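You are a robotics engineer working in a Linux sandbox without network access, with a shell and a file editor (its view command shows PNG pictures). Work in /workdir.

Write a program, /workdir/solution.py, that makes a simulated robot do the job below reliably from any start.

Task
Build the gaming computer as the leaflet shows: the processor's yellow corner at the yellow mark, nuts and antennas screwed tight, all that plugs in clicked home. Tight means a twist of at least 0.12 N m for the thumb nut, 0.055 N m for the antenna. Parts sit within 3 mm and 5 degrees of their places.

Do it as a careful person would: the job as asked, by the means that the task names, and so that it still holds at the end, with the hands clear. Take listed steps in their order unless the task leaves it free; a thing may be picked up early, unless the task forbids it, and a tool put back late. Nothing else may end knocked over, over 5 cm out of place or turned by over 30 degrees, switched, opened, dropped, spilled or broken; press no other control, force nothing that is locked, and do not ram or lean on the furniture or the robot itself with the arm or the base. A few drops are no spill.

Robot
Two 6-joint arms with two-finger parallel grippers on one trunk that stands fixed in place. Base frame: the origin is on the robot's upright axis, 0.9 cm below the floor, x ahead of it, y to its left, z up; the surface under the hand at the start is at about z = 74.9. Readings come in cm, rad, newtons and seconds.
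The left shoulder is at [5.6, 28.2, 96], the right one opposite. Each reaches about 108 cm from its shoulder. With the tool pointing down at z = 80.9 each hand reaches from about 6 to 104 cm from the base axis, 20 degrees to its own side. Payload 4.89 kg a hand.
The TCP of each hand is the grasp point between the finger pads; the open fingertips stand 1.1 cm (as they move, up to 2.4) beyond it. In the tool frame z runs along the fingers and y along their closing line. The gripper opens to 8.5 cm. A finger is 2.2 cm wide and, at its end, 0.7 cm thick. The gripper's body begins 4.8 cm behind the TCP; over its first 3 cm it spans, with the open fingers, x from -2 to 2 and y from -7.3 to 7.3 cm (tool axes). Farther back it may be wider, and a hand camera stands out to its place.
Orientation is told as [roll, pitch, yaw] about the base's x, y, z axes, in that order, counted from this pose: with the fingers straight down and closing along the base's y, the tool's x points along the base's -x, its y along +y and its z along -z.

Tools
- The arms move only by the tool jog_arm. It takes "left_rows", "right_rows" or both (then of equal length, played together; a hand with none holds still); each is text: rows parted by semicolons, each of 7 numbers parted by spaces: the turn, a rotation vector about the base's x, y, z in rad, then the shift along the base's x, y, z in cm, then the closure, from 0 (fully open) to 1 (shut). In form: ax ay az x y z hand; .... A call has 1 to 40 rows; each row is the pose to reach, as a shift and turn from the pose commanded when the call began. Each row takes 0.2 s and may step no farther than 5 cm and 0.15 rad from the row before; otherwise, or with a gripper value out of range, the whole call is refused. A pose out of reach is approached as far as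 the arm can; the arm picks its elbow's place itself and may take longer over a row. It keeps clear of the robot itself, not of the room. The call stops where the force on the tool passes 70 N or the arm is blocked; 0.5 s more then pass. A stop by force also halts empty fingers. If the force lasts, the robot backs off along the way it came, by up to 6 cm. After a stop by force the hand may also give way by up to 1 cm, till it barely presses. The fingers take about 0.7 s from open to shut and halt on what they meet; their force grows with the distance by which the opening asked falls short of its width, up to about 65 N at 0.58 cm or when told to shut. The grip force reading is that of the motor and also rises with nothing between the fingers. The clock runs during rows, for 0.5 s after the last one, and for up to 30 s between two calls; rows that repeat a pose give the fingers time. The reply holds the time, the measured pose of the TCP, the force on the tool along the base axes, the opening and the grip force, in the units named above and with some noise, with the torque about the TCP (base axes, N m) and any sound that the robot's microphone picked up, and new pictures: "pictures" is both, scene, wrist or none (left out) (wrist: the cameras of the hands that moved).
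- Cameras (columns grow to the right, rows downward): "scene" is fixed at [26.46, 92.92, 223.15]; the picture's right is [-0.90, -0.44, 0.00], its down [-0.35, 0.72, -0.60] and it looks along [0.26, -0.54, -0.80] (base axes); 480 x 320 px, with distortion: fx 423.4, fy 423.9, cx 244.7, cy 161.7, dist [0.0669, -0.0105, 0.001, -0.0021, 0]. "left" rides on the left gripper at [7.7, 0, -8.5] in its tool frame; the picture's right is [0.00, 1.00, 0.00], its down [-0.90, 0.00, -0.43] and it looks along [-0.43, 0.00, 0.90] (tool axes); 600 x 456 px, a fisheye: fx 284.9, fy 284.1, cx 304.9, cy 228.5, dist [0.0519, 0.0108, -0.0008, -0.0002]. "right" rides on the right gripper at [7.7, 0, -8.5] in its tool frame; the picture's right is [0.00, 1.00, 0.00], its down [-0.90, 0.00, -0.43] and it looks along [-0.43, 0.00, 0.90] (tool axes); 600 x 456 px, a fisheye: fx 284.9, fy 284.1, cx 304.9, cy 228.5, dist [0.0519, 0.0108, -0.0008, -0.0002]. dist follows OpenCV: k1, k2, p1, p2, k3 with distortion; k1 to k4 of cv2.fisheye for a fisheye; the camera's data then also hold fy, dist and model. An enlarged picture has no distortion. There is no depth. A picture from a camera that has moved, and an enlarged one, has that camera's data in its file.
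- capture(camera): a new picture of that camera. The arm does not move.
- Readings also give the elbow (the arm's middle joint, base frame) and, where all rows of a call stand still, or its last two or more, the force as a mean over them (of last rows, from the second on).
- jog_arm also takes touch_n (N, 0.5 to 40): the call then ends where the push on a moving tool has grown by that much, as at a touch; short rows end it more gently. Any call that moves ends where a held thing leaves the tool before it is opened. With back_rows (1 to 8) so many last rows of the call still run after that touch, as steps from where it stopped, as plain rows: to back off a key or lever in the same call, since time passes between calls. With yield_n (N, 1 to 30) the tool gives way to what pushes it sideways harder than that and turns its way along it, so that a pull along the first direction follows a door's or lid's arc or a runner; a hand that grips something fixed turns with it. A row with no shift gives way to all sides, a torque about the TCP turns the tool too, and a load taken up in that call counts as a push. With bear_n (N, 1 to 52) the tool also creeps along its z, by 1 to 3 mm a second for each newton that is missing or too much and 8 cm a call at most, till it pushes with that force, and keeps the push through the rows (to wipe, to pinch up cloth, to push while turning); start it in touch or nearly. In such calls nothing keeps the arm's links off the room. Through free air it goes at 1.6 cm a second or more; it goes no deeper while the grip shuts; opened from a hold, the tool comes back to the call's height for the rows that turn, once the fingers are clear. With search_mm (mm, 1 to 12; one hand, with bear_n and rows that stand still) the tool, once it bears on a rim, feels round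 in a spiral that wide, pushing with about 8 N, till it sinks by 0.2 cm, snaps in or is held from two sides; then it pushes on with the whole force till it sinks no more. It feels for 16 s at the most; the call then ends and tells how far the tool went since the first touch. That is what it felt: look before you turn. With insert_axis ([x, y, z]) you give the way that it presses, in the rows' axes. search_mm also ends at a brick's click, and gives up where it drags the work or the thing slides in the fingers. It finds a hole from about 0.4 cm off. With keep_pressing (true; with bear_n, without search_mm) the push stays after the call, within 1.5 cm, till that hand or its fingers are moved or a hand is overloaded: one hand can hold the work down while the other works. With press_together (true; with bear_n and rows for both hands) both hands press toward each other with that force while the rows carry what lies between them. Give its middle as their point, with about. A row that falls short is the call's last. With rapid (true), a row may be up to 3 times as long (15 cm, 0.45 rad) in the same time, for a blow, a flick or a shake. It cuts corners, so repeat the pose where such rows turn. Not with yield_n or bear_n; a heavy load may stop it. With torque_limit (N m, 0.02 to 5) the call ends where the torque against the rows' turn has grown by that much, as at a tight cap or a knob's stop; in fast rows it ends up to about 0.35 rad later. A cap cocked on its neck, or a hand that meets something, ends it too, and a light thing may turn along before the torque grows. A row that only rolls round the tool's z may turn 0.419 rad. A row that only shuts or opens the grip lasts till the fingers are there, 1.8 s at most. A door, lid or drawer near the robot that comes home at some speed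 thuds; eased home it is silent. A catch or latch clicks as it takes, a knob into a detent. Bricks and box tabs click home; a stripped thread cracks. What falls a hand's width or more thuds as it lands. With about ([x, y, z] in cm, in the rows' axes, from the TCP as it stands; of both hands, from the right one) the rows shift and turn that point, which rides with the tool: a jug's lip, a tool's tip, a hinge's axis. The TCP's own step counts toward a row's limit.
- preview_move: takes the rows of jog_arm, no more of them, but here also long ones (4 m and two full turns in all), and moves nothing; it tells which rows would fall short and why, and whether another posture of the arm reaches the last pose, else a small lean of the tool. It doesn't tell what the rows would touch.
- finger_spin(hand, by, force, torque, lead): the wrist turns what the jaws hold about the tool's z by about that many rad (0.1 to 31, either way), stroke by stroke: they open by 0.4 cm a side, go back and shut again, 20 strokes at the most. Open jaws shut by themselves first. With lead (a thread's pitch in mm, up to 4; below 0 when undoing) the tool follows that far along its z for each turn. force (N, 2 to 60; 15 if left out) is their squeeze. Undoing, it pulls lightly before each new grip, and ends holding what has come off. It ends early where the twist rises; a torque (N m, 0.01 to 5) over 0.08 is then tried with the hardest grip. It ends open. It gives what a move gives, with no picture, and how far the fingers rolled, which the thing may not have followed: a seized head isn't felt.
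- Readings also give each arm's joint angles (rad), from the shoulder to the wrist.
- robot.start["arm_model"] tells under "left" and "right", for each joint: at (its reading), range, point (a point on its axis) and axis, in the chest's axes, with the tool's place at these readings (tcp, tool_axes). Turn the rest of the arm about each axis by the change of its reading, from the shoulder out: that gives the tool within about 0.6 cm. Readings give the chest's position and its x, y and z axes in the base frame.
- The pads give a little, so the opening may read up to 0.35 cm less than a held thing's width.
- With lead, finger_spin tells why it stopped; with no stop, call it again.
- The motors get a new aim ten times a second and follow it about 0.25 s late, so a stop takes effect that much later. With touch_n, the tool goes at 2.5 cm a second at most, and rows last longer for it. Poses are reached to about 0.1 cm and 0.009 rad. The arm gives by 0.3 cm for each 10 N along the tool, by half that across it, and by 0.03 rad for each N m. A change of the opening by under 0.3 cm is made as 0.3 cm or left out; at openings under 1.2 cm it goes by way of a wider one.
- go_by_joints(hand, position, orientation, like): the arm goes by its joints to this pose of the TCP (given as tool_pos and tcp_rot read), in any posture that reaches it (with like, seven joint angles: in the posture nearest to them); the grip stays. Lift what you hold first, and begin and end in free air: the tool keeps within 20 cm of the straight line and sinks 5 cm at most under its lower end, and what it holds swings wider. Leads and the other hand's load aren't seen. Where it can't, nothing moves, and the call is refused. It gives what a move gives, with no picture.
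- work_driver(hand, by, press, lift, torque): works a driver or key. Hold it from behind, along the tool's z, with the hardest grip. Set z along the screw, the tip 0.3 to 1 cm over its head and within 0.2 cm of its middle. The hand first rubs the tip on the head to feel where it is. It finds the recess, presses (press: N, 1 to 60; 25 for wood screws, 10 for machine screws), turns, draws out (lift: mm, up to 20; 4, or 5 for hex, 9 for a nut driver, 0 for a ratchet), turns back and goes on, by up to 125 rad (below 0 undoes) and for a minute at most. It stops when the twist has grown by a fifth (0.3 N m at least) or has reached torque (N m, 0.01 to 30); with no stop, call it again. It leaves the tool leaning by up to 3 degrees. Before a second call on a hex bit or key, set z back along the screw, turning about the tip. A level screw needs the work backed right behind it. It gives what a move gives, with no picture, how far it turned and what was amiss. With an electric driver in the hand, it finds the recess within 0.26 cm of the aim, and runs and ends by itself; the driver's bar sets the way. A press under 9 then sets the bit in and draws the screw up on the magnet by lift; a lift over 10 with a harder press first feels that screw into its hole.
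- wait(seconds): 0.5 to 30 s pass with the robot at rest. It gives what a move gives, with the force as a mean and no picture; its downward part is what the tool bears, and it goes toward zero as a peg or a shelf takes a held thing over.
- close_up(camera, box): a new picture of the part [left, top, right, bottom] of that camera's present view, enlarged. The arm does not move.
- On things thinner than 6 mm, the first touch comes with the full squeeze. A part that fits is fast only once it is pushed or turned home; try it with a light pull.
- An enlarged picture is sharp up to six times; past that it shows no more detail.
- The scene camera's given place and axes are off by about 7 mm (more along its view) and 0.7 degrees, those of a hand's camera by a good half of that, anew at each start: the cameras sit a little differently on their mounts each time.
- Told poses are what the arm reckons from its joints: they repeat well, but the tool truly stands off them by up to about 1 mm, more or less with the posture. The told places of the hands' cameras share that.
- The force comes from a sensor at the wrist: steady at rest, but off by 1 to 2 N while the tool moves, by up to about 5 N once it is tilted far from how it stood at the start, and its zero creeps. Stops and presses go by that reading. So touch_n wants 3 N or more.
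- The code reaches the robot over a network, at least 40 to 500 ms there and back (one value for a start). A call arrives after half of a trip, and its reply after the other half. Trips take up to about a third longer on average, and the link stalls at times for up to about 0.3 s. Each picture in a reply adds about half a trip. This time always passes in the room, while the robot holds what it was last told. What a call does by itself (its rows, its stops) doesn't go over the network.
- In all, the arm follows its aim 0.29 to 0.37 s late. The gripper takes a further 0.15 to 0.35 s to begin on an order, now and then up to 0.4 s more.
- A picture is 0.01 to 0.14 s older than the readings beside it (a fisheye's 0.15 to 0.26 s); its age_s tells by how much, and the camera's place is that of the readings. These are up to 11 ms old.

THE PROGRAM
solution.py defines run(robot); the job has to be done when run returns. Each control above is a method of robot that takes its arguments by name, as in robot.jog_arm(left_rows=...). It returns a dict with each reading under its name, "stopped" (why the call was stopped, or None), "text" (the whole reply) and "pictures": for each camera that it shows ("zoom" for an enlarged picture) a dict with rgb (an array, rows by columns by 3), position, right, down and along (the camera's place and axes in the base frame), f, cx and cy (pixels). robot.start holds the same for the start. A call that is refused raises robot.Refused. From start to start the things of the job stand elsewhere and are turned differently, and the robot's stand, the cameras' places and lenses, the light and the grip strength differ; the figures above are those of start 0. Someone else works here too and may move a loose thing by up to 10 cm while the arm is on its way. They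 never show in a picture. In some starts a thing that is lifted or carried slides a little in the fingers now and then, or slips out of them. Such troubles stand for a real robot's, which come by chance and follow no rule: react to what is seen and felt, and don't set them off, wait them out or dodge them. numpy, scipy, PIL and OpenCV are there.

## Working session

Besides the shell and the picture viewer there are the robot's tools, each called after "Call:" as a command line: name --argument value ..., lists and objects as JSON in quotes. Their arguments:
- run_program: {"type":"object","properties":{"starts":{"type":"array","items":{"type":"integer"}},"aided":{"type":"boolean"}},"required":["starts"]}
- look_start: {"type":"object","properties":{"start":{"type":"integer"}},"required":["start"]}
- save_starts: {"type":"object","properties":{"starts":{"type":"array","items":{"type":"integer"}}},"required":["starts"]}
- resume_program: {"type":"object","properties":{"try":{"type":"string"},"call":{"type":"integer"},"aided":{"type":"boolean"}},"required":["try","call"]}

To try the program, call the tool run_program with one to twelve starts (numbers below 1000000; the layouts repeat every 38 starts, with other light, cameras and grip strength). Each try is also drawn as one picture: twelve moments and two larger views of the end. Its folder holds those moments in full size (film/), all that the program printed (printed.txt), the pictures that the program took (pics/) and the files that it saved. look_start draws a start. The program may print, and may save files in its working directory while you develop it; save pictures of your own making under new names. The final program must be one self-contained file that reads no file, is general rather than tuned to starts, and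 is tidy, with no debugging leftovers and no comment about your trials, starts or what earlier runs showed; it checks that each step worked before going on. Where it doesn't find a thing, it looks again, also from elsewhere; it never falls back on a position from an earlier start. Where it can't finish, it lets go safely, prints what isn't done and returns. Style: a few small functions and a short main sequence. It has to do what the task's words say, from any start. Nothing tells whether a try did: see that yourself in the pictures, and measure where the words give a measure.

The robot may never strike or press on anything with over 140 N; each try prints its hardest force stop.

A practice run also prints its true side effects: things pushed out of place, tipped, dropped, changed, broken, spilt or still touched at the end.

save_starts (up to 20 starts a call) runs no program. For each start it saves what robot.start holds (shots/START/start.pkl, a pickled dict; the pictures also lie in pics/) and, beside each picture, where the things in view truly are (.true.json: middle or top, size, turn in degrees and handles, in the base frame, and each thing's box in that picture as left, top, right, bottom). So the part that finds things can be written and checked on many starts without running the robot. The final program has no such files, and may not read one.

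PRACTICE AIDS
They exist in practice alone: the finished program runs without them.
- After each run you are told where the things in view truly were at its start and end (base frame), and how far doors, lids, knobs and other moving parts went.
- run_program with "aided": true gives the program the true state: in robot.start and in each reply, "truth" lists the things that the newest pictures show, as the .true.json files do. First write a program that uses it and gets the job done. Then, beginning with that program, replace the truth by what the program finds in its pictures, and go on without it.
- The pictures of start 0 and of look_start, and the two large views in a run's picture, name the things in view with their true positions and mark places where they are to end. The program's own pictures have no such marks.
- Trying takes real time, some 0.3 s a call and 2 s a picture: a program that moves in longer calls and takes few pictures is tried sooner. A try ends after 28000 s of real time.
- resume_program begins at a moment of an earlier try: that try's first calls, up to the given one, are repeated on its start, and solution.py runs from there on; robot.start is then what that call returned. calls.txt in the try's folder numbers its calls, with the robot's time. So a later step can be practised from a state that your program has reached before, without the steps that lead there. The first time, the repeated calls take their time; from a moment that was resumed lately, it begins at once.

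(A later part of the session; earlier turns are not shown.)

```bash
cd /workdir && cat src/d_world.py src/e_plan.py src/f_vision.py src/g_bench.py
```

```text
# ------------------------------------------------------------------------------------------------------ things

class Thing:
    """Anything on the table. aside: how far the robot itself has moved it from its place."""

    def __init__(self, name, shape, scale, place):
        self.name, self.shape, self.scale, self.pose = name, shape.moved(scaling(scale)), scale, place
        self.size = np.ptp(corners(self.shape.solids), axis=0)
        self.middle = corners(self.shape.solids).min(0) + self.size / 2
        self.holder, self.lost, self.jostled, self.aside = None, False, False, np.zeros(3)

    @property
    def centre(self):
        return apply(self.pose, self.middle)

    @property
    def solids(self):
        return carry(self.pose, self.shape.solids)

    @property
    def top(self):
        return corners(self.solids)[:, 2].max()


class Part(Thing):
    """A thing to be mounted. holder: the tray, arm or frame that has it now. base: what its seat is on."""

    def __init__(self, name, kind, holder, nest, base, seat):
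        super().__init__(name, kind.shape, holder.scale, holder.pose @ pose(np.multiply(nest, holder.scale)))
        self.kind, self.holder, self.base, self.seat = kind, holder, base, pose(np.multiply(seat, holder.scale))
        self.turns = yawed(np.arange(kind.turns) * 2 * np.pi / kind.turns)
        self.flip = about(self.middle, np.r_[0, 0, 0, kind.mistaken] * np.pi)
        self.lost, self.strayed, self.fast = kind is GRAPHICS_CARD, False, False
        self.tries = self.setbacks = 0

    def whim(self, count=None):
        """Random extra costs, so that a plan that keeps failing gives way to another."""
        return 1.5 * np.clip(self.setbacks - 1, 0, 4) * RANDOM.random(count)

    @property
    def home(self):
        return self.base.pose @ self.seat

    @property
    def offset(self):
        """How far it is from its seat: sideways, upward and in angle."""
        local = inv(self.home) @ self.pose
        angle = np.arccos(min(local[2, 2], 1)) if self.kind.torque else gap(local, self.turns)[1].min()
        return norm(local[:2, 3]), local[2, 3], angle

    @property
    def seated(self):
        return np.all(np.less(self.offset, (0.27, self.kind.rests + 0.15, 0.05 if self.size[2] < 2 else 0.09)))


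# ------------------------------------------------------------------------------------------------------- grips

TILTS = np.radians(np.arange(-67.5, 68, 7.5))


@dataclass
class Grips:
    """Ways to hold a part: the tool's pose in the part's axes, the width between the jaws, how deep they take it,
    what the grip costs, and whether the part can be mounted so."""
    tool: np.ndarray
    width: np.ndarray
    bite: np.ndarray
    cost: np.ndarray
    mounts: np.ndarray

    @classmethod
    def of(cls, rows):
        return cls(*map(np.array, zip(*rows)))

    def __getitem__(self, which):
        return Grips(*(values[which] for values in vars(self).values()))

    def __len__(self):
        return len(self.cost)

    def some(self, count):
        """A mixed choice that favours the cheap ones."""
        return self[np.argsort(self.cost + 8 * RANDOM.random(len(self)))[:count]]

    def hands(self):
        """The boxes of the pads once they are shut, and of the hand as it comes with the jaws a little open."""
        made = {w: np.concatenate([gripper(w + 0.2)[:4], gripper(w + SLACK)]) for w in set(self.width)}
        return np.array([made[w] for w in self.width])


def side_grips(solid, axis, out, bite, extra, mounts):
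    """Grips that close along an axis of a box and come in over one of its sides."""
    half, closing = norm(solid[1:]), np.eye(3)[axis]
    sideways, width = np.cross(closing, out), 2 * half[axis]
    room = max(half @ abs(sideways) - 1.2, 0)
    count = int(room / 1.4 + 0.3)
    for offset, tilt, sign in itertools.product(np.arange(-count, count + 1) * room / max(count, 1), TILTS, (1, -1)):
        along = np.sin(tilt) * sideways - np.cos(tilt) * out
        height = half @ abs(out) - bite + 0.5 + 0.6 * (np.cos(tilt) + abs(np.sin(tilt)))
        origin = solid[0] + offset * sideways + height * out + (1.1 - fingertip(width)) * along
        cost = (3 * tilt ** 2 + 1.2 * abs(tilt) / max(bite, 0.3) + 0.25 * offset ** 2) * (1 if mounts else 0.15)
        tool = from_axes(np.cross(sign * closing, along), sign * closing, along, origin)
        yield tool, width, bite, cost + extra, mounts and abs(tilt) < 1.1


@functools.lru_cache(None)
def grips_of(part):
    mounting = {(index, axis): (bite * part.scale, cost) for index, axis, bite, cost in part.kind.grips}
    rows, boxes = [], enumerate(part.shape.solids[:2])
    for (index, solid), axis, out in itertools.product(boxes, range(3), (X, Y, Z, -X, -Y, -Z)):
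        size = 2 * norm(solid[1:])
        if out[2] > 0 and (index, axis) in mounting:
            rows += side_grips(solid, axis, out, *mounting[index, axis], True)
        elif out[axis] == 0 and 0.4 < size[axis] < WIDEST - SLACK:
            for bite in {np.clip(size @ abs(out) - 0.25, 0.35, most) for most in (1.0, 2.0)}:
                rows += side_grips(solid, axis, out, bite, 1 / bite + 0.5 / np.delete(size, axis).min(), False)
    grips = Grips.of(rows)
    return grips[clearance(carry(grips.tool, grips.hands()), part.shape.cores, 0.1) > -0.02]


def pokes(points):
    """The shut fingertips, turned and tilted in every way, with their lowest edge at one of these points; the
    first point is preferred."""
    ways = list(side_grips(box(0, 0, 0, 0, 1, 1), 0, Z, 1, 0, True))
    return Grips.of((pose(point) @ turn @ tool, width, bite, cost + 4 * rank, mounts)
                    for rank, point in enumerate(points) for turn in yawed(np.arange(12) * np.pi / 12)
                    for tool, width, bite, cost, mounts in ways)


def from_above(tools):
    return (tools[..., 2, 2] < -0.3) & (abs(tools[..., 2, 1]) < 0.72)


def grip_costs(arm, grips, places, obstacles):
    """What each grip costs with the part at each of these places; infinite where it can't be."""
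    hands, costs = grips.hands(), np.full((len(places), len(grips)), np.inf)
    tools = places[:, None] @ grips.tool
    place, grip = np.nonzero(from_above(tools))
    if len(grip):
        tools = tools[place, grip]
        spare = np.minimum(arm.spare(tools), arm.spare(pose(3 * Z) @ tools))
        place, grip, tools, spare = (values[spare > 0] for values in (place, grip, tools, spare))
    if len(grip):
        solids = arm.solids(tools, hands[grip])
        room = np.minimum(clearance(solids[:, :10], obstacles, 0.6), clearance(solids[:, 10:], obstacles, 0.9) - 0.2)
        roll = np.maximum(abs(arm.posture(tools)[:, 5]) - 1.5, 0)
        cost = grips.cost[grip] + 0.15 * np.maximum(3 - spare, 0) ** 2 + 6 * (0.6 - room) ** 3 + 0.1 * roll ** 2
        costs[place, grip] = np.where(room > 0.08, cost, np.inf)
    return costs


def cheapest(grips, costs):
    """The grips that can be at one of the places, each at its lowest cost."""
    return replace(grips, cost=costs.min(0))[np.isfinite(costs.min(0))]


# ------------------------------------------------------------------------------------------------------ vision

DIRECTIONS = 8


def hue_plane(rgb):
    """A colour's place in the plane of hue and saturation, and the logarithm of its brightness."""
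    red, green, blue = np.moveaxis(np.asarray(rgb, np.float32), -1, 0)
    value = np.maximum(np.maximum(red, green), blue) + 12
    return np.stack([red - (green + blue) / 2, 0.87 * (green - blue)], -1) / value[..., None], np.log(value)


class View:
    """An enlarged picture from a hand's camera, with the boxes of the arms that may hide things in it."""

    def __init__(self, picture, arm, blockers):
        self.rgb, self.arm, self.blockers = picture["rgb"], arm, blockers
        self.focal, self.middle, self.told = picture["f"], np.array([picture["cx"], picture["cy"]]), camera_pose(picture)
        self.size = np.array(self.rgb.shape[1::-1])
        self.image = cv2.GaussianBlur(np.sqrt(self.rgb.astype(np.float32) + 12), (0, 0), 0.8)
        self.grain = max(0.12, 2 * float(np.median(norm(np.diff(self.image[::4], axis=1)))))

    @property
    def pose(self):
        return self.told @ self.arm.lens

    @property
    def tool(self):
        return self.told @ inv(self.arm.mount)

    def pixels(self, points):
        """Where points, given in the camera's axes, are in the picture."""
        zoom = self.focal / np.maximum(points[..., 2], 1)
        return np.stack([self.middle[axis] + zoom * points[..., axis] for axis in (0, 1)], -1)

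    def shows(self, pixels):
        inside = (pixels > 4) & (pixels < self.size - 5)
        return inside[..., 0] & inside[..., 1]

    def evidence(self):
        """For each named colour and each direction of an edge, how much every pixel speaks for it."""
        hue, light = hue_plane(cv2.GaussianBlur(self.rgb, (0, 0), 0.8))
        layers = []
        for colour in COLOURS.values():
            own_hue, own_light = hue_plane(colour)
            paler = dot(hue - own_hue, own_hue / max(norm(own_hue), 0.2))
            miss = (dot(hue - own_hue, hue - own_hue) - 0.6 * paler ** 2) / 0.13 ** 2 + (light - own_light) ** 2 / 0.5 ** 2
            likely = np.exp(-miss / 2)
            layers.append(np.minimum(np.log(0.35 + 0.65 * likely / min(likely.mean() + 0.01, 0.2)), 1.5))
        slopes = [cv2.Sobel(self.image, -1, *order) / 8 for order in ((1, 0), (0, 1))]
        strength = dot(slopes[0], slopes[0]) + dot(slopes[1], slopes[1])
        for angle in np.arange(DIRECTIONS) * np.pi / DIRECTIONS:
            across = float(np.cos(angle)) * slopes[1] - float(np.sin(angle)) * slopes[0]
            layers.append((dot(across, across) / (strength + 1e-9)) ** 8 * strength / (strength + self.grain ** 2))
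        free = np.ones(self.rgb.shape[:2], np.float32)
        for outline in corners(carry(inv(self.pose), self.blockers)[:, None]):
            if outline[:, 2].min() > 1:
                cv2.fillConvexPoly(free, cv2.convexHull(self.pixels(outline).astype(np.int32)), 0)
        return np.array(layers, np.float32), free

    def softened(self, blur):
        """The evidence at a size that forgives a miss of so many pixels, and the factor that it was shrunk by."""
        layers, free = self.evidence
        shrink, soft = min(1, 1.2 / blur), []
        for index, layer in enumerate(layers):
            if index >= len(COLOURS):
                layer = cv2.dilate(layer, np.ones((2 * round(blur / 2) + 1,) * 2, np.uint8))
                layer = layer - 0.7 * cv2.blur(layer, (int(12 * blur) + 9,) * 2)
            small = cv2.resize(layer * free, None, fx=shrink, fy=shrink, interpolation=cv2.INTER_AREA)
            soft.append(cv2.GaussianBlur(small, (0, 0), 0.8))
        return np.array(soft), shrink

    def crossings(self, pixels, tangents, reach):
        """Across each model edge: the offsets of the picture's edges and their strengths, in half pixels' steps."""
        normals, offsets = tangents[:, ::-1] * [-1, 1], np.arange(-reach - 1, reach + 1.1, 0.5)
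        lines = pixels[:, None] + offsets[:, None] * normals[:, None]
        a, b, c, d = (cv2.remap(self.image, (lines + s * tangents[:, None]).astype(np.float32), None, cv2.INTER_LINEAR,
                                borderMode=cv2.BORDER_REPLICATE) for s in (-3, -1, 1, 3))
        profile, along = (a + b + c + d) / 4, norm(a + b - c - d)[:, 2:-2] / 8
        slope = norm(profile[:, 2:] - profile[:, :-2])
        before, peak, after = slope[:, :-2], slope[:, 1:-1], slope[:, 2:]
        fine = np.clip(0.25 * (before - after) / (before + after - 2 * peak - 1e-6), -0.25, 0.25)
        clear, parallel = (peak ** 2 / (peak ** 2 + other ** 2 + 1e-9) for other in (self.grain, along))
        return offsets[2:-2] + fine, (peak > before) * (peak >= after) * clear * parallel ** 6


def outlined(edges):
    """Which edge samples, given in a camera's axes, are creases that face it or lie on the outline."""
    a, b = dot(edges[..., 0, :], edges[..., 2, :]) < 0, dot(edges[..., 0, :], edges[..., 3, :]) < 0
    bend = dot(edges[..., 2, :], edges[..., 3, :]) / dot(edges[..., 2, :], edges[..., 2, :])
    return np.where((bend > 0.5) & (bend < 0.999), a ^ b, a | b)


def bare(shape):
    """Edge and skin samples without those that the shape itself covers."""
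    axes = shape.cores[:, 1:] / dot(shape.cores[:, 1:], shape.cores[:, 1:])[..., None]

    def outside(points):
        return (abs(np.tensordot(points, axes, (1, 2)) - dot(shape.cores[:, :1], axes)).max(2) > 0.99).all(1)

    open_edges = outside(shape.edges[:, 0] + 0.05 * shape.edges[:, 3])
    open_skin = np.all([outside(shape.skin[:, 0] + d * unit(shape.skin[:, 1])) for d in (0.05, 0.35, 0.7)], 0)
    return shape.edges[open_edges], shape.skin[open_skin], shape.colours[open_skin]


def likeness(views, shape, poses, slack, samples=120):
    """How well the shape's colours and edges fit the pictures at each pose, give or take slack cm."""
    edges, skin, colours = bare(shape)
    area = norm(skin[:, 1])
    area /= np.sqrt((colours[:, None] == colours) @ area)
    chosen = RANDOM.choice(len(skin), samples, p=area / area.sum())
    skin, colours = skin[chosen], np.array([list(COLOURS).index(name) for name in colours[chosen]])
    edges = edges[RANDOM.permutation(len(edges))[:samples]]
    sums = np.zeros((2, 2, len(poses)))
    for view in views:
        local = (inv(view.pose) @ poses).astype(np.float32)
        layers, shrink = view.softened(max(slack * view.focal / np.median(norm(local[:, :3, 3])), 1))

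        def tally(layer, pixels, counts):
            column, row = np.clip((pixels + 0.5) * shrink, 0, np.array(layers.shape[:0:-1]) - 1).astype(int).transpose(2, 0, 1)
            inside = counts & view.shows(pixels)
            return (layers[layer, row, column] * inside).sum(1), (inside.sum(1) + counts.sum(1)) / 2 + 1

        for part in np.array_split(np.arange(len(poses)), len(poses) * samples // 200000 + 1):
            faces, lines = carry(local[part], skin.astype(np.float32)), carry(local[part], edges.astype(np.float32))
            sums[0][:, part] += tally(colours, view.pixels(faces[:, :, 0]), dot(faces[:, :, 0], faces[:, :, 1]) < 0)
            pixels = view.pixels(lines[:, :, 0])
            run = view.pixels(lines[:, :, 0] + 0.1 * lines[:, :, 1]) - pixels
            direction = np.rint(np.arctan2(run[..., 1], run[..., 0]) * DIRECTIONS / np.pi).astype(int) % DIRECTIONS
            sums[1][:, part] += tally(len(COLOURS) + direction, pixels, outlined(lines))
    return sums[0, 0] / sums[0, 1] + 3 * sums[1, 0] / sums[1, 1]


def search(views, shape, poses, jitter, tries=2400, axes=None):
    """The likeliest poses near a coarse set of guesses, best first, with their scores. jitter: how far off a guess
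    may be, as a shift along and a turn about the axes, by default the base's, and a change of size."""
    middle, slack = corners(shape.solids).mean(0), max(jitter[:3])
    scores = likeness(views, shape, poses, slack)
    for share, each in ((1, 40), (0.6, 80), (0.35, 160), (0.2, 300), (0.1, 480)):
        poses = np.repeat(poses[np.resize(np.argsort(-scores), tries // each), None], each, 1)
        change = RANDOM.normal(size=poses.shape[:2] + (7,)) * np.multiply(jitter, share)
        change[:, 0] = 0
        if axes is not None:
            change[..., :6] = change[..., :6] @ np.kron(np.eye(2), axes[:3, :3].T)
        poses = about(poses[..., :3, :3] @ middle + poses[..., :3, 3], change) @ poses
        poses[..., :3, :3] *= 1 + change[..., 6, None, None]
        scores = likeness(views, shape, poses.reshape(-1, 4, 4), 0.6 * share * slack, 300).reshape(len(poses), -1)
        poses, scores = poses[np.arange(len(poses)), scores.argmax(1)], scores.max(1)
    return poses[np.argsort(-scores)], np.sort(scores)[::-1]


def rounded_off(edges, radii, creases):
    """Where edge samples, given in a camera's axes, appear when the edges are rounded."""
    corner, aside = unit(edges[:, 2:]).sum(1), unit(np.cross(edges[:, 0], edges[:, 1]))
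    outward = np.where(creases[:, None], unit(corner), aside * np.sign(dot(aside, corner))[:, None])
    return edges[:, 0] + radii[:, None] * (outward - corner)


def edge_rows(view, shape, blockers, place, nudged):
    """The model's visible edge samples in one picture: pixels, tangents, and how they move with each unknown."""
    edges = carry(place, shape.edges)
    facing = dot(edges[:, :1], edges[:, 2:]) < 0
    crisp = ~facing.all(1) | (shape.radii * view.focal < 5 * edges[:, 0, 2])
    seen = np.nonzero(outlined(edges) & crisp & view.shows(view.pixels(edges[:, 0])) & (edges[:, 0, 2] > 2))[0]
    proud = edges[:, 0] + 0.03 * (edges[:, 2:] * facing[..., None]).sum(1)
    solids = np.concatenate([carry(place, shape.cores), carry(inv(view.pose), blockers)])
    seen = seen[~hidden(proud[seen], np.zeros(3), solids)]
    points, pixels = shape.edges[seen, 0], view.pixels(edges[seen, 0])
    tangents = unit(view.pixels(edges[seen, 0] + 0.01 * edges[seen, 1]) - pixels)
    slopes = np.array([dot(view.pixels(apply(T, points)) - pixels, tangents[:, ::-1] * [-1, 1]) for T in nudged]).T
    doubt = np.hypot(0.7, 0.02 * view.focal / edges[seen, 0, 2])
    return view.pixels(rounded_off(edges[seen], shape.radii[seen], facing[seen].all(1))), tangents, slopes, doubt


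def leverage(slopes):
    """Weights for edge samples, by which the few that alone tell of an unknown count for more."""
    weights = dot(slopes @ inv(slopes.T @ slopes / len(slopes) + np.eye(slopes.shape[1])), slopes) + 1
    return weights / weights.sum()


def settle(offsets, strengths, slopes, doubt, x, starts):
    """From each start, the nearest step of the unknowns that puts the model's edges on the pictures' edges.
    Returns the steps, best first, and the share of the edges that each of them finds."""
    rows, weights, steps = np.arange(len(slopes)), leverage(slopes), starts
    products = (slopes[:, :, None] * slopes[:, None]).reshape(len(slopes), -1)
    for width, kept in ((3, 150), (1.7, 80), (1.2, 40), (0.9, 20)) if len(starts) > 1 else ((1.3, 1), (0.9, 1), (0.9, 1)):
        blur = 2 * width * float(np.median(doubt))
        near, pull = (np.pad(cv2.GaussianBlur(table, (0, 1), blur, borderType=cv2.BORDER_CONSTANT), ((0, 0), (1, 1)))
                      for table in (strengths, strengths * offsets))
        pull, near = pull / (near + 1e-9), np.minimum(2.5 * blur * near, 1)
        for last in (False, False, False, True):
            columns = np.clip(2 * steps @ slopes.T + near.shape[1] / 2, 0, near.shape[1] - 1).astype(int)
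            shares = near[rows, columns] @ weights
            best = np.argsort(0.002 * dot(x + steps, x + steps) - shares)[:kept]
            steps, shares, columns = steps[best], shares[best], columns[best]
            if not last:
                trust = 0.15 * near[rows, columns] / (near[rows, columns] + 0.15) / doubt ** 2
                normal = (trust @ products).reshape(-1, len(x), len(x)) + np.eye(len(x))
                steps = np.linalg.solve(normal, ((trust * pull[rows, columns]) @ slopes - x)[..., None])[..., 0]
    return steps, near[rows, columns] ** 3 @ weights


def fit(sightings, places, sigma):
    """Fits unknowns, each near zero within its sigma, so that model edges lie on the pictures' edges.

    sightings: (view, shape, boxes that may hide it). places(x): each shape's pose in its camera's axes.
    Returns the unknowns and the share of the model's edges that were found."""
    x, nudges = np.zeros(len(sigma)), 0.01 * np.eye(len(sigma))
    for spreads in ((1.2, 0.6, 0.3), (0.5,), ()):
        variants = np.array([places((x + nudge) * sigma) for nudge in nudges])
        rows = [(sighting[0], *edge_rows(*sighting, T, variants[:, n]))
                for n, (sighting, T) in enumerate(zip(sightings, places(x * sigma)))]
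        rows = [row for row in rows if len(row[1])]
        if sum(len(row[1]) for row in rows) < 12:
            return x * sigma, 0.0
        slopes, doubt = 100 * np.vstack([row[3] for row in rows]), np.hstack([row[4] for row in rows])
        reach = int(np.clip(3 * max(spreads, default=0) * np.percentile(norm(slopes), 80), 10, 120))
        offsets, strengths = map(np.vstack, zip(*(row[0].crossings(*row[1:3], reach) for row in rows)))
        steps = np.zeros((1, len(x)))
        for width in spreads:
            jumps = RANDOM.normal(size=(1500, len(x))) * RANDOM.random((1500, 1)) * (RANDOM.random((1500, len(x))) < 0.7)
            starts = np.vstack([steps, steps[RANDOM.integers(len(steps), size=1500)] + 2 * width * jumps])
            some = slice(None, None, len(slopes) // 700 + 1)
            steps = settle(offsets[some], strengths[some], slopes[some], doubt[some], x, starts)[0]
        steps, shares = settle(offsets, strengths, slopes, doubt, x, steps[:1])
        x = x + steps[0]
    return x * sigma, float(shares[0])


# ------------------------------------------------------------------------------------------------------- bench

class Bench:
    """The robot, and what it knows of the things on the table."""

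    def __init__(self, robot):
        self.robot, self.arms = robot, [Arm(robot, "left"), Arm(robot, "right")]
        self.frame, self.trays, self.parts, self.things = None, [], [], []

    def other(self, arm):
        return self.arms[arm is self.arms[0]]

    def nearest(self, point):
        return min(self.arms, key=lambda arm: norm(arm.base - point))

    def displaced(self):
        """A tray that has yet to be put back, if any."""
        return next((tray for tray in self.trays if norm(tray.aside) > 2.5), None)

    def obstacles(self, *but):
        table = box(30, 250, -150, 150, 0, self.frame.pose[2, 3] if self.frame else 0)[None]
        return np.concatenate([table] + [thing.solids for thing in self.things if thing not in but])

    def ground(self, points, *but):
        """The height of the highest known surface at each of these points."""
        solids = self.obstacles(*but)
        offsets = (points[:, None] - solids[:, 0]) * [1, 1, 0]
        under = (abs(dot(offsets[:, :, None], solids[:, 1:])) <= dot(solids[:, 1:], solids[:, 1:])).all(2)
        return (under * (solids[:, 0, 2] + abs(solids[:, 1:, 2]).sum(1))).max(1)

    def inland(self, points, beyond=0):
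        """How far points lie within the stretch of table that the frame and the trays, and so much behind, take up."""
        outline = np.vstack([corners(self.frame.solids)] + [corners(tray.solids) - tray.aside + depth * tray.pose[:3, 1]
                                                            for tray in self.trays for depth in (0, beyond)])
        sides = ConvexHull(outline[:, :2]).equations
        return -(points[..., :2] @ sides[:, :2].T + sides[:, 2]).max(-1)

    def scattered(self, margin):
        """Points all over that stretch of table, so far within it."""
        points = self.frame.pose[:3, 3] + RANDOM.uniform(-1, 1, (1500, 3)) * [25, 45, 0]
        return points[self.inland(points) > margin]

    def move(self, thing, place):
        """Notes a thing's new pose; what sits in it goes along."""
        for part in self.parts:
            if part.holder is thing:
                part.pose = place @ inv(thing.pose) @ part.pose
        thing.pose, thing.aside = place, thing.aside + thing.jostled * (place - thing.pose)[:3, 3]
        for arm in self.arms:
            if arm.load is thing:
                arm.hold = inv(arm.tool) @ place

    def look(self, arm, points, margin=1.0):
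        """An enlarged picture of some points and of so many cm around them."""
        lens = self.robot.start["pictures"][arm.side]
        local = apply(inv(arm.tool @ arm.mount @ arm.lens), points)
        angle = np.arctan2(norm(local[:, :2]), local[:, 2])[:, None]
        pixels = [lens["cx"], lens["cy"]] + lens["f"] * unit(local[:, :2]) * (angle + lens["dist"][0] * angle ** 3)
        border = margin * lens["f"] / norm(local)[:, None]
        size = np.array(lens["rgb"].shape[1::-1])
        low, high = np.clip([(pixels - border).min(0), (pixels + border).max(0)], 0, size)
        half = np.clip((high - low) / 2, max(50, 0.3 * max(high - low)), 220)
        middle = np.clip((low + high) / 2, half, size - half)
        reply = self.robot.close_up(camera=arm.side, box=[int(side) for side in (*middle - half, *middle + half)])
        return View(reply["pictures"]["zoom"], arm, np.concatenate([each.body for each in self.arms]))

    def room(self, arm, tools, enough):
        """How far the arm and its load stay from everything else at each of these poses."""
        solids = arm.solids(tools)
        if arm.load:
            solids = np.concatenate([solids, carry(tools @ arm.hold, arm.load.shape.solids)], 1)
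        return np.minimum(clearance(solids, self.obstacles(arm.load), enough),
                          clearance(solids, self.other(arm).body, 2 * enough) / 2)

    def route(self, arm, goal):
        """A free way to a pose, as straight as can be; None if there is none."""
        ends = arm.posture(np.array([arm.aim, goal]))
        margins = self.room(arm, np.array([arm.aim, goal]), 2.5) - 0.15
        lifts = [(0, 0), (3, 3), (6, 6), (10, 10), (15, 15), (22, 22), *RANDOM.uniform(0, 28, (80, 2))]
        for attempt, lift in enumerate(lifts):
            vias = ends.copy()
            vias[:, 2] += lift
            if attempt > 5:
                vias += RANDOM.normal(size=(2, 6)) * [0.1, 8, 0, 0.2, 0.2, 0.3] * RANDOM.uniform(0, 1.3, (2, 1))
                vias = np.array([vias[0], vias.mean(0) + RANDOM.uniform(0, 1, 6) * [0, -25, 12, 0, 0, 0], vias[1]])
            tools = arm.path([ends[0], *in_reach(vias)[:3 * attempt], ends[1]])
            needed = np.minimum(*(margin + 0.3 * norm((tools - end)[:, :2, 3]) + 3 * gap(tools, end)[1]
                                  for margin, end in zip(margins, (arm.aim, goal))))
            reachable = arm.spare(tools).min() > min(arm.spare(arm.aim), 0) - 1
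            if reachable and (self.room(arm, tools, 2.5) >= np.minimum(needed, 2.4)).all():
                return tools
        return None

    def travel(self, arm, goal):
        tools = self.route(arm, goal)
        if tools is None:
            raise Trouble(f"the {arm.side} arm has no free way")
        stopped = arm.jog([*tools, goal])
        if stopped:
            reached = np.dot((1, 20), gap(tools, arm.tool)).argmin()
            arm.line(tools[max(reached - 3, 0)])
            raise Trouble(f"the {arm.side} arm was stopped on its way: {stopped}", cost=12)
        if np.any(np.greater(gap(arm.tool, goal), (0.15, 0.02))):
            arm.aim = arm.tool

    def park(self, arm):
        aside = pose([42, 52 * arm.sign, 112]) @ DOWN
        if gap(arm.aim, aside)[0] > 1:
            self.travel(arm, aside)

    def viewpoints(self, arm, target, distance, slant):
        """Free poses of the tool from which its camera sees a point from above, past the fingers."""
        count = 500
        lean = unit(RANDOM.normal(size=(count, 3)) * [1, 1, 0]) * slant * RANDOM.random((count, 1)) ** 0.5
        eye = arm.mount[:3, 3] + distance * unit(Z - 0.2 * X)
        tools = pose(target, lean) @ yawed(RANDOM.uniform(-np.pi, np.pi, count)) @ DOWN @ pose(-eye)
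        tools = tools[arm.spare(tools) > 1]
        return tools[self.room(arm, tools, 3) >= 3] if len(tools) else tools
```

```bash
cd /workdir && cat src/h_survey.py src/h_track.py
```

```text
# ------------------------------------------------------------------------------------------------------ survey

FACING = np.arange(-0.75, 0.76, 0.15) - np.pi / 2


def upright(xs, ys, zs, yaws):
    """Upright poses on a grid of places and turns."""
    rows = np.array(np.meshgrid(xs, ys, zs, yaws)).reshape(4, -1).T
    return pose(rows[:, :3], rows[:, 3:] * Z)


def placed(views, shape, guess, sigma, blockers=NOTHING, axes=None):
    """The pose near a guess at which a shape fits the pictures, and the share of its edges that they show.

    sigma: how far it may have shifted along and turned about the axes, by default the base's at its middle."""
    axes = pose(apply(guess, corners(shape.solids).mean(0))) if axes is None else axes
    cameras, local = inv(np.array([view.pose for view in views])), inv(axes) @ guess
    x, share = fit([(view, shape, np.concatenate([view.blockers, blockers])) for view in views],
                   lambda x: cameras @ axes @ pose(x[:3], x[3:]) @ local, np.array(sigma))
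    return axes @ pose(x[:3], x[3:]) @ local, share


def found(name, views, shape, guesses, jitter):
    """The thing at the best of some coarse guesses."""
    poses, scores = search(views, shape, guesses, jitter)
    if scores[0] < 0.9:
        raise Trouble(f"the {name} is not to be seen")
    scale = norm(poses[0, :3, 0])
    return Thing(name, shape, scale, poses[0] @ scaling(1 / scale))


def spread_out(bench, arm, target, distances):
    """Viewpoints at these distances that differ as much as they can."""
    chosen = [arm.aim]
    for distance in distances:
        for stretch in (1, 1.3, 1.7):
            tools = bench.viewpoints(arm, target, distance * stretch, 0.6 * stretch)
            if len(tools) > 5:
                break
        else:
            raise Trouble("the camera finds no place to look from")
        apart = [np.minimum(gap(tools, T)[1], 1.3) + gap(tools @ arm.mount, T @ arm.mount)[0] / 25 for T in chosen]
        chosen.append(tools[np.min(apart, 0).argmax()])
    return sorted(chosen[1:], key=lambda tool: arm.posture(tool)[5])


def adjust(bench, frame_views, pad_views, sigma):
    """Finds where the cameras truly sit, and the frame's pose and size, from pictures of it and of the pads."""
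    frame, pads = bench.frame, open_pads()
    marks, pad_marks = corners(FRAME.solids)[::7], corners(pads.solids)

    def rays(view, shape, guess, points):
        place, share = placed([view], shape, guess, sigma, axes=view.pose if shape is pads else None)
        return unit(apply(inv(view.pose) @ place, points)), 500 * (share > 0.22)

    seen = [rays(view, frame.shape, frame.pose, marks * frame.scale) for view in frame_views]
    seen += [rays(view, pads, view.tool, pad_marks) for view in pad_views]
    spreads = np.r_[2, 2, 2, 0.1, 0.05, [0.3] * 6, [0.007] * 6, [0.05] * 3 * len(frame_views)]

    def unpack(x):
        lenses = dict(zip(bench.arms, pose(x[5:11].reshape(2, 3), x[11:17].reshape(2, 3))))
        return pose(x[:3]) @ frame.pose @ pose(turn=x[3] * Z), frame.scale + x[4], lenses, x[17:].reshape(-1, 3)

    def misses(x):
        place, scale, lenses, arm_errors = unpack(x * spreads)
        points = [apply(place, marks * scale) + error for error in arm_errors]
        points += [apply(view.tool, pad_marks) for view in pad_views]
        return np.hstack([x] + [np.ravel(unit(apply(inv(view.told @ lenses[view.arm]), where)) - ray) * weight
                                for view, where, (ray, weight) in zip(frame_views + pad_views, points, seen)])

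    place, scale, lenses, _ = unpack(least_squares(misses, 0 * spreads, loss="soft_l1", f_scale=1.5).x * spreads)
    bench.frame = bench.things[0] = Thing("frame", FRAME, scale, place)
    for arm in bench.arms:
        arm.lens = lenses[arm]


def calibrate(bench):
    frame_views, pad_views = [], []
    for arm in bench.arms[::-1]:
        bench.park(bench.other(arm))
        for tool in spread_out(bench, arm, bench.frame.centre, (22, 22, 40, 30)):
            bench.travel(arm, tool)
            frame_views.append(bench.look(arm, corners(bench.frame.solids)))
        pad_views.append(bench.look(arm, corners(arm.body[:4])))
        pad_views[-1].blockers = arm.body[:0]
    for sigma in ([0.4, 0.4, 0.5, 0.01, 0.01, 0.01], [0.1, 0.1, 0.1, 0.004, 0.004, 0.004]):
        adjust(bench, frame_views, pad_views, sigma)


def overview(bench, shift):
    """A picture from high above each half of the table."""
    for arm in bench.arms:
        bench.travel(arm, pose(shift + [74, 3 + 25 * arm.sign, 121], -0.2 * Y) @ DOWN)
    return [bench.look(arm, [(x, arm.tool[1, 3] + y, 75) for x, y in ((60, 0), (85, -38), (85, 38), (190, 0))])
            for arm in bench.arms]


def find_leaflet(bench, views):
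    _, y, z = bench.frame.pose[:3, 3]
    guesses = upright(np.arange(88, 130, 3), y + np.arange(-36, 37, 3), z, FACING)
    leaflet = found("leaflet", views, LEAFLET, guesses, [1.5, 1.5, 0, 0, 0, 0.06, 0])
    leaflet.pose = placed(views, LEAFLET, leaflet.pose, [0.5, 0.5, 0, 0, 0, 0.015])[0]
    return leaflet


def find_tray(bench, view, shape):
    frame, side = bench.frame, view.arm.side
    filled = joined(shape, *(kind.shape.moved(pose(nest)) for _, kind, where, nest, _ in STEPS
                             if where == side and kind is not GRAPHICS_CARD)).moved(scaling(frame.scale))
    _, y, z = frame.pose[:3, 3]
    guesses = upright(np.arange(62, 102, 2.5), y + view.arm.sign * np.arange(15, 48, 2.5), z, FACING)
    rough = found(side + " tray", [view], filled, guesses, [1, 1, 0, 0, 0, 0.06, 0])
    return Thing(rough.name, shape, frame.scale, placed([view], filled, rough.pose, [0.2, 0.2, 0, 0, 0, 0.01])[0])


def parts_in(trays, frame):
    parts = {}
    for name, kind, side, nest, seat in STEPS:
        parts[name] = Part(name, kind, trays[side], nest, parts["cooler"] if kind is FAN else frame, seat)
    return [*parts.values()]


def survey(bench, views):
    """Finds the frame, the leaflet and the trays with their parts, and where the cameras truly sit."""
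    guesses = upright(np.arange(62, 102, 3), np.arange(-33, 40, 3), 74.5, np.arange(0, 2 * np.pi, 0.2))
    bench.frame = found("frame", views, FRAME, guesses, [1.2, 1.2, 0.6, 0, 0, 0.08, 0.03])
    room = Thing("room for the trays", hull(55, 115, -75, 75, 0, 11), 1, pose(bench.frame.pose[2, 3] * Z))
    bench.things = [bench.frame, find_leaflet(bench, views), room]
    calibrate(bench)
    trays = {view.arm.side: find_tray(bench, view, shape) for view, shape in zip(views, (LEFT_TRAY, RIGHT_TRAY))}
    bench.trays, bench.parts = [*trays.values()], parts_in(trays, bench.frame)
    bench.things = [bench.frame, find_leaflet(bench, views), *bench.trays, *bench.parts]


def look_around(bench):
    for shift in (0 * X, 8 * Z - 8 * X, 10 * Y - 4 * X, -10 * Y - 4 * X):
        try:
            return survey(bench, overview(bench, shift))
        except Trouble as trouble:
            print(f"Looking again: {trouble}")
    raise Trouble("the things of the job were not found")


# ------------------------------------------------------------------------------------------------ keeping track

def judged(bench, views, thing, guess, sigma, axes=None):
    """A score for how well the pictures show a thing near a guess, and its pose there."""
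    place, share = placed(views, thing.shape, guess, sigma, bench.obstacles(thing)[1:], axes)
    return share + likeness(views, thing.shape, place[None], 0.05, 900)[0] / 4, place


def watch(bench, views, thing, sigma, least=0.55):
    """Moves a thing's model onto its pictures, if they show it near where it was."""
    score, place = judged(bench, views, thing, thing.pose, sigma)
    if score < (0.55 if thing is bench.frame else 1.2):
        wide = judged(bench, views, thing, thing.pose, np.multiply(sigma, 4))
        score, place = wide if wide[0] > score + 0.12 else (score, place)
    thing.lost = score < least
    if thing.lost:
        raise Trouble(f"the {thing.name} is not where it was")
    bench.move(thing, place)


def watch_frame(bench, arm, doubt, *close):
    """Sees where the frame is now, in a picture of all of it and in any closer ones."""
    views = [*close, bench.look(arm, corners(bench.frame.solids))]
    watch(bench, views, bench.frame, [doubt, doubt, 0.02, 0, 0, doubt / 15], least=0.15 if close else 0.33)


def mottle(bench, view, part, place):
    """How much the colour varies along a telltale of a part at this pose; NaN if the picture shows none."""
    blockers = np.concatenate([view.blockers, bench.obstacles(part), carry(place, part.shape.cores)])
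    for points in (apply(place, telltale * part.scale) for telltale in part.kind.telltales):
        pixels = view.pixels(apply(inv(view.pose), points))
        if view.shows(pixels).all() and not hidden(points, view.pose[:3, 3], blockers).any():
            columns, rows = np.rint(pixels).astype(int).T
            return norm(view.image[rows, columns].std(0))
    return np.nan


def right_way(bench, views, part, place):
    """This pose of a part, or the one half a turn from it if its telltale is seen there."""
    seen = np.array([[mottle(bench, view, part, T) for T in (place, place @ part.flip)] for view in views])
    here, there = seen[np.isfinite(seen).all(1)].sum(0)
    return place @ part.flip if there > 3 * here + 0.4 else place


def check_way(bench, views, part):
    place = right_way(bench, views, part, part.pose)
    if place is not part.pose and (part.strayed or part.tries or part.kind is PROCESSOR):
        part.pose = place
        raise Trouble("it lies the other way round")


def in_grip(bench, arm, view, guess, doubt):
    """The score and pose of the held part near a guess; it can shift and turn along the pads."""
    return judged(bench, [view], arm.load, guess, doubt * np.array([1, 0.1, 1, 0.05, 0.25, 0.05]), arm.pads)


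def side_view(bench, arm):
    """A picture of the held part from the other hand, as squarely on the pads as can be; else from its own."""
    part, other, radius = arm.load, bench.other(arm), 0.55 * norm(arm.load.size) + 2
    tools = np.concatenate([bench.viewpoints(other, part.centre, distance, 1.3) for distance in (26, 36, 52)])
    points, body = apply(part.pose, part.shape.skin[::3, 0]), arm.body
    merits = [abs(unit(eye - part.centre) @ arm.tool[:3, 1]) - hidden(points, eye, body).mean()
              - norm(eye - part.centre) / 100 for eye in (tools @ other.mount)[:, :3, 3]]
    other.opening = WIDEST
    for tool in tools[np.argsort(merits)[::-1][:4]]:
        try:
            bench.travel(other, tool)
            return bench.look(other, [part.centre], radius)
        except Trouble:
            continue
        finally:
            bench.park(other)
    return bench.look(arm, [part.centre], radius)


def seen_from_aside(bench, arm):
    """The pose of the held part as a side view shows it."""
    part, view, sigma = arm.load, side_view(bench, arm), [0.12, 0.03, 0.12, 0.005, 0.02, 0.005]
    slid = RANDOM.uniform(-1, 1, (20000, 6)) * [4, 0, 3, 0, 1.6, 0] * RANDOM.uniform(0.2, 1, (20000, 1))
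    guesses = arm.pads @ about(0 * X, slid) @ inv(arm.pads) @ part.pose
    guess = search([view], part.shape, guesses, [0.4, 0.05, 0.4, 0, 0.08, 0, 0], axes=arm.pads)[0][0]
    here, there = (judged(bench, [view], part, T, sigma, arm.pads) for T in (part.pose, guess))
    score, place = there if there[0] > here[0] + 0.1 else here
    if score < 0.45:
        raise Trouble("it is not to be made out in the fingers")
    place = pose(arm.tool[:3, 1] * (arm.tool[:3, 1] @ (part.centre - apply(place, part.middle)))) @ place
    moved = np.any(np.greater(gap(place, part.pose), (0.25, 0.015)))
    return right_way(bench, [view], part, place if moved else part.pose)


def watch_load(bench, arm):
    """Sees how the part lies between the pads; returns how well the hand's own camera shows it."""
    part = arm.load
    view = bench.look(arm, corners(part.solids), 2.5)
    score, place = in_grip(bench, arm, view, part.pose, 0.1)
    end_on = part.size[2] > 4 and abs(unit(part.centre - view.pose[:3, 3]) @ part.pose[:3, 2]) > 0.985
    if score < 0.75 or end_on or part.tries:
        guess = seen_from_aside(bench, arm)
        score, place = in_grip(bench, arm, view, guess, 0.05)
        place = place if score > 0.4 and np.all(np.less(gap(place, guess), (0.3, 0.03))) else guess
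    bench.move(part, place)
    if np.any(np.greater(gap(arm.grip.tool, inv(arm.hold)), (0.4, 0.1))):
        arm.grip = replace(arm.grip, tool=inv(arm.hold))
        raise Trouble("it has slid in the fingers", cost=2)
    return score


def views_of(bench, point, radius, distances):
    """Pictures of all within a radius of a point, from these distances and from different sides."""
    arm, views = bench.nearest(point), []
    bench.park(bench.other(arm))
    for tool in spread_out(bench, arm, point, distances):
        bench.travel(arm, tool)
        if not arm.load and arm.opening < WIDEST:
            arm.jaws(WIDEST)
        views.append(bench.look(arm, [point], radius))
    return views


def refind(bench, holder):
    """Finds the frame or a tray anew, with all that is in it."""
    views, span, foot = views_of(bench, holder.centre, 24, (42,)), np.arange(-12, 13, 2), holder.pose[:3, 3]
    shape = joined(holder.shape, *(part.shape.moved(inv(holder.pose) @ part.pose) for part in bench.parts
                                   if part.holder is holder and not part.lost))
    guesses = pose(foot) @ upright(span, span, 0, np.arange(-5, 6) * 0.15) @ pose(-foot) @ holder.pose
    places, scores = search(views, shape, guesses, [1, 1, 0, 0, 0, 0.06, 0])
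    if scores[0] < 0.9:
        raise Trouble(f"the {holder.name} is not to be seen")
    bench.move(holder, placed(views, shape, places[0], [0.2, 0.2, 0, 0, 0, 0.01])[0])
    holder.lost = holder.jostled = False


def resting(part):
    """The part on each of the sides that it can rest on, with its middle over the origin."""
    turns = pose(turn=np.pi / 2 * np.array([0 * X, X, 2 * X, -X, Y, -Y])) @ pose(-part.middle)
    heights = abs(turns[:, 2, :3]) @ part.size
    steady = (heights < 2.4 * heights.min()) & (np.arange(6) < (3 if part.kind.torque else 6)) | (np.arange(6) == 0)
    return (pose(np.outer(heights / 2, Z)) @ turns)[steady]


def dropped(bench, part, places):
    """These poses of a part, each let down onto the known surfaces and leaned till it lies low."""
    low, cell, span = places[:, :3, 3].mean(0) - 25, 0.25, np.arange(200)
    relief = np.array([bench.ground(low + cell * (column * X + np.outer(span, Y)), part) for column in span])
    points = part.shape.edges[np.linspace(0, len(part.shape.edges) - 1, 50).astype(int), 0] - part.middle
    middles, turns = places[:, :3] @ np.r_[part.middle, 1], places @ pose(part.middle)
    turns[:, :3, 3], middles[:, 2] = 0, np.inf
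    for lean in (0, 0.3, 0.3, 0.3, 0.2, 0.2, 0.2, 0.1, 0.1, 0.1):
        leaned = pose(turn=lean * RANDOM.normal(size=middles.shape) * [1, 1, 0]) @ turns
        x, y, z = np.tensordot(leaned[:, :3, :3], points, (2, 1)).swapaxes(0, 1)
        columns, rows = ((middles[:, :2] - low[:2]).T[..., None] + [x, y]) / cell + 0.5
        heights = (relief[columns.astype(int), rows.astype(int)] - z).max(1)
        lower = heights < middles[:, 2]
        turns[lower], middles[lower, 2] = leaned[lower], heights[lower]
    return pose(middles) @ turns @ pose(-part.middle)


def credible(bench, views, part, guess):
    """The score and pose of a loose part near a guess; the score is less where other things would hide it."""
    score, place = judged(bench, views, part, guess, [0.3, 0.3, 0.3, 0.05, 0.05, 0.05], guess @ pose(part.middle))
    points, normals = carry(place, part.shape.skin).swapaxes(0, 1)
    shown = [np.average(~hidden(points, eye, bench.obstacles(part)), weights=np.maximum(dot(eye - points, normals), 0))
             for eye in (view.pose[:3, 3] for view in views)]
    return score * min(0.2 + 1.2 * np.mean(shown), 1), place


def spot(bench, views, part, middle, radius):
    """The likeliest pose of a part that rests somewhere near a point, out of the best on each patch of ground."""
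    step = np.clip(np.sort(part.size)[1] / 3, 0.9, 1.8)
    span, jitter = np.arange(-radius, radius + step, step), [step / 2, step / 2, 0.3, 0.15, 0.15, 0.12, 0]
    guesses = upright(middle[0] + span, middle[1] + span, 0, np.arange(24) * np.pi / 12)
    guesses = guesses[norm(guesses[:, :2, 3] - middle[:2]) < radius, None] @ resting(part)
    guesses = dropped(bench, part, guesses.reshape(-1, 4, 4))
    points = guesses[:, :3] @ np.r_[part.middle, 1]
    on_frame = (abs(apply(inv(bench.frame.pose), points)) < bench.frame.size / 2)[:, :2].all(1)
    patches = np.rint((points - middle) / radius * 1.5) @ [2, 6, 0] + on_frame
    finds = [credible(bench, views, part, search(views, part.shape, guesses[patches == patch], jitter)[0][0])
             for patch in set(patches)]
    return max(finds, key=lambda find: find[0])[1]


def sharpen(bench, views, part, guess):
    """The score and pose of the best fit near a rough guess, or near a turn of it that takes up the same room."""
    turns = Rotation.create_group("O").as_rotvec()
    turns = about(part.middle, np.c_[0 * turns, turns][np.argsort(norm(turns))])
    alike = (abs(np.log(abs(turns[:, :3, :3]) @ part.size / part.size)) < 0.05).all(1)
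    steady, finds = ((guess @ turns)[:, 2, :3] @ resting(part)[:, 2, :3].T).max(1), []
    for turn in turns[alike & (steady > steady[0] - 0.1)]:
        rough = search(views, part.shape, (guess @ turn)[None], [0.4, 0.4, 0.3, 0.07, 0.07, 0.05, 0], 600)[0][0]
        finds += [credible(bench, views, part, T) for T in (rough, guess @ turn)]
    scores, places = map(np.array, zip(*finds))
    return finds[(scores + likeness(views, part.shape, places, 0.05, 900) / 2).argmax()]


def views_for(bench, part, point, radius, distance):
    """Two pictures in which to look for a part, with the others of its kind left out."""
    views = views_of(bench, point, radius + norm(part.size) / 2, (distance, distance))
    twins = [other.solids for other in bench.parts if other.kind is part.kind and other is not part]
    for view in views:
        view.blockers = np.concatenate([view.blockers, *twins])
    return views


def stayed(part, place):
    return norm(apply(place, part.middle) - part.centre) < 0.5 and place[:3, 2] @ part.pose[:3, 2] > 0.998


def best_find(bench, part, middle):
    """The score and pose of what looks most like a part around a point."""
    views = views_for(bench, part, middle, 11, 36)
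    score, place = credible(bench, views, part, part.pose)
    if score < 1:
        elsewhere = sharpen(bench, views, part, spot(bench, views, part, middle, 13))
        score, place = elsewhere if elsewhere[0] > score + 0.12 else (score, place)
    if score > 0.4:
        views += views_for(bench, part, apply(place, part.middle), 1.5, 21)
        score, place = sharpen(bench, views[2:], part, place)
    place = max(place, place @ part.flip, key=lambda T: 2 * T[2, 2] + T[:3, 1] @ part.pose[:3, 1])
    place = right_way(bench, views, part, place)
    return score + 0.35 * (score > 0.55 and stayed(part, place)), place


def locate(bench, part):
    """Finds a part: first where it was, then ever farther off."""
    if part.holder:
        refind(bench, part.holder)
    table = bench.frame.pose[2, 3]
    last = np.r_[part.centre[:2], table + 2]
    others = upright(np.arange(66, 112, 15), np.arange(-64, 65, 16), table + 2, 0)[:, :3, 3]
    others = sorted(others[bench.inland(others, 20) > -4], key=lambda point: norm(point - last))
    finds = []
    for middle in [last, last, *others]:
        finds.append(best_find(bench, part, middle))
        score, place = max(finds, key=lambda find: find[0])
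        if score > max(0.9 - 0.06 * len(finds), part.kind.sure):
            break
    if score < 0.56:
        raise Trouble("it is nowhere to be seen", cost=20)
    settle_on(bench, part, place)


def settle_on(bench, part, place):
    """Notes where a part was found, and in what."""
    if stayed(part, place) and part.holder in bench.trays and part.kind is not GRAPHICS_CARD:
        alike = place @ yawed(np.arange(4) * np.pi / 2)
        part.pose = alike[gap(alike, part.pose)[1].argmin()]
    else:
        part.pose, part.strayed = place, True
        part.holder = bench.frame if part.seated else None
    part.lost = False
```

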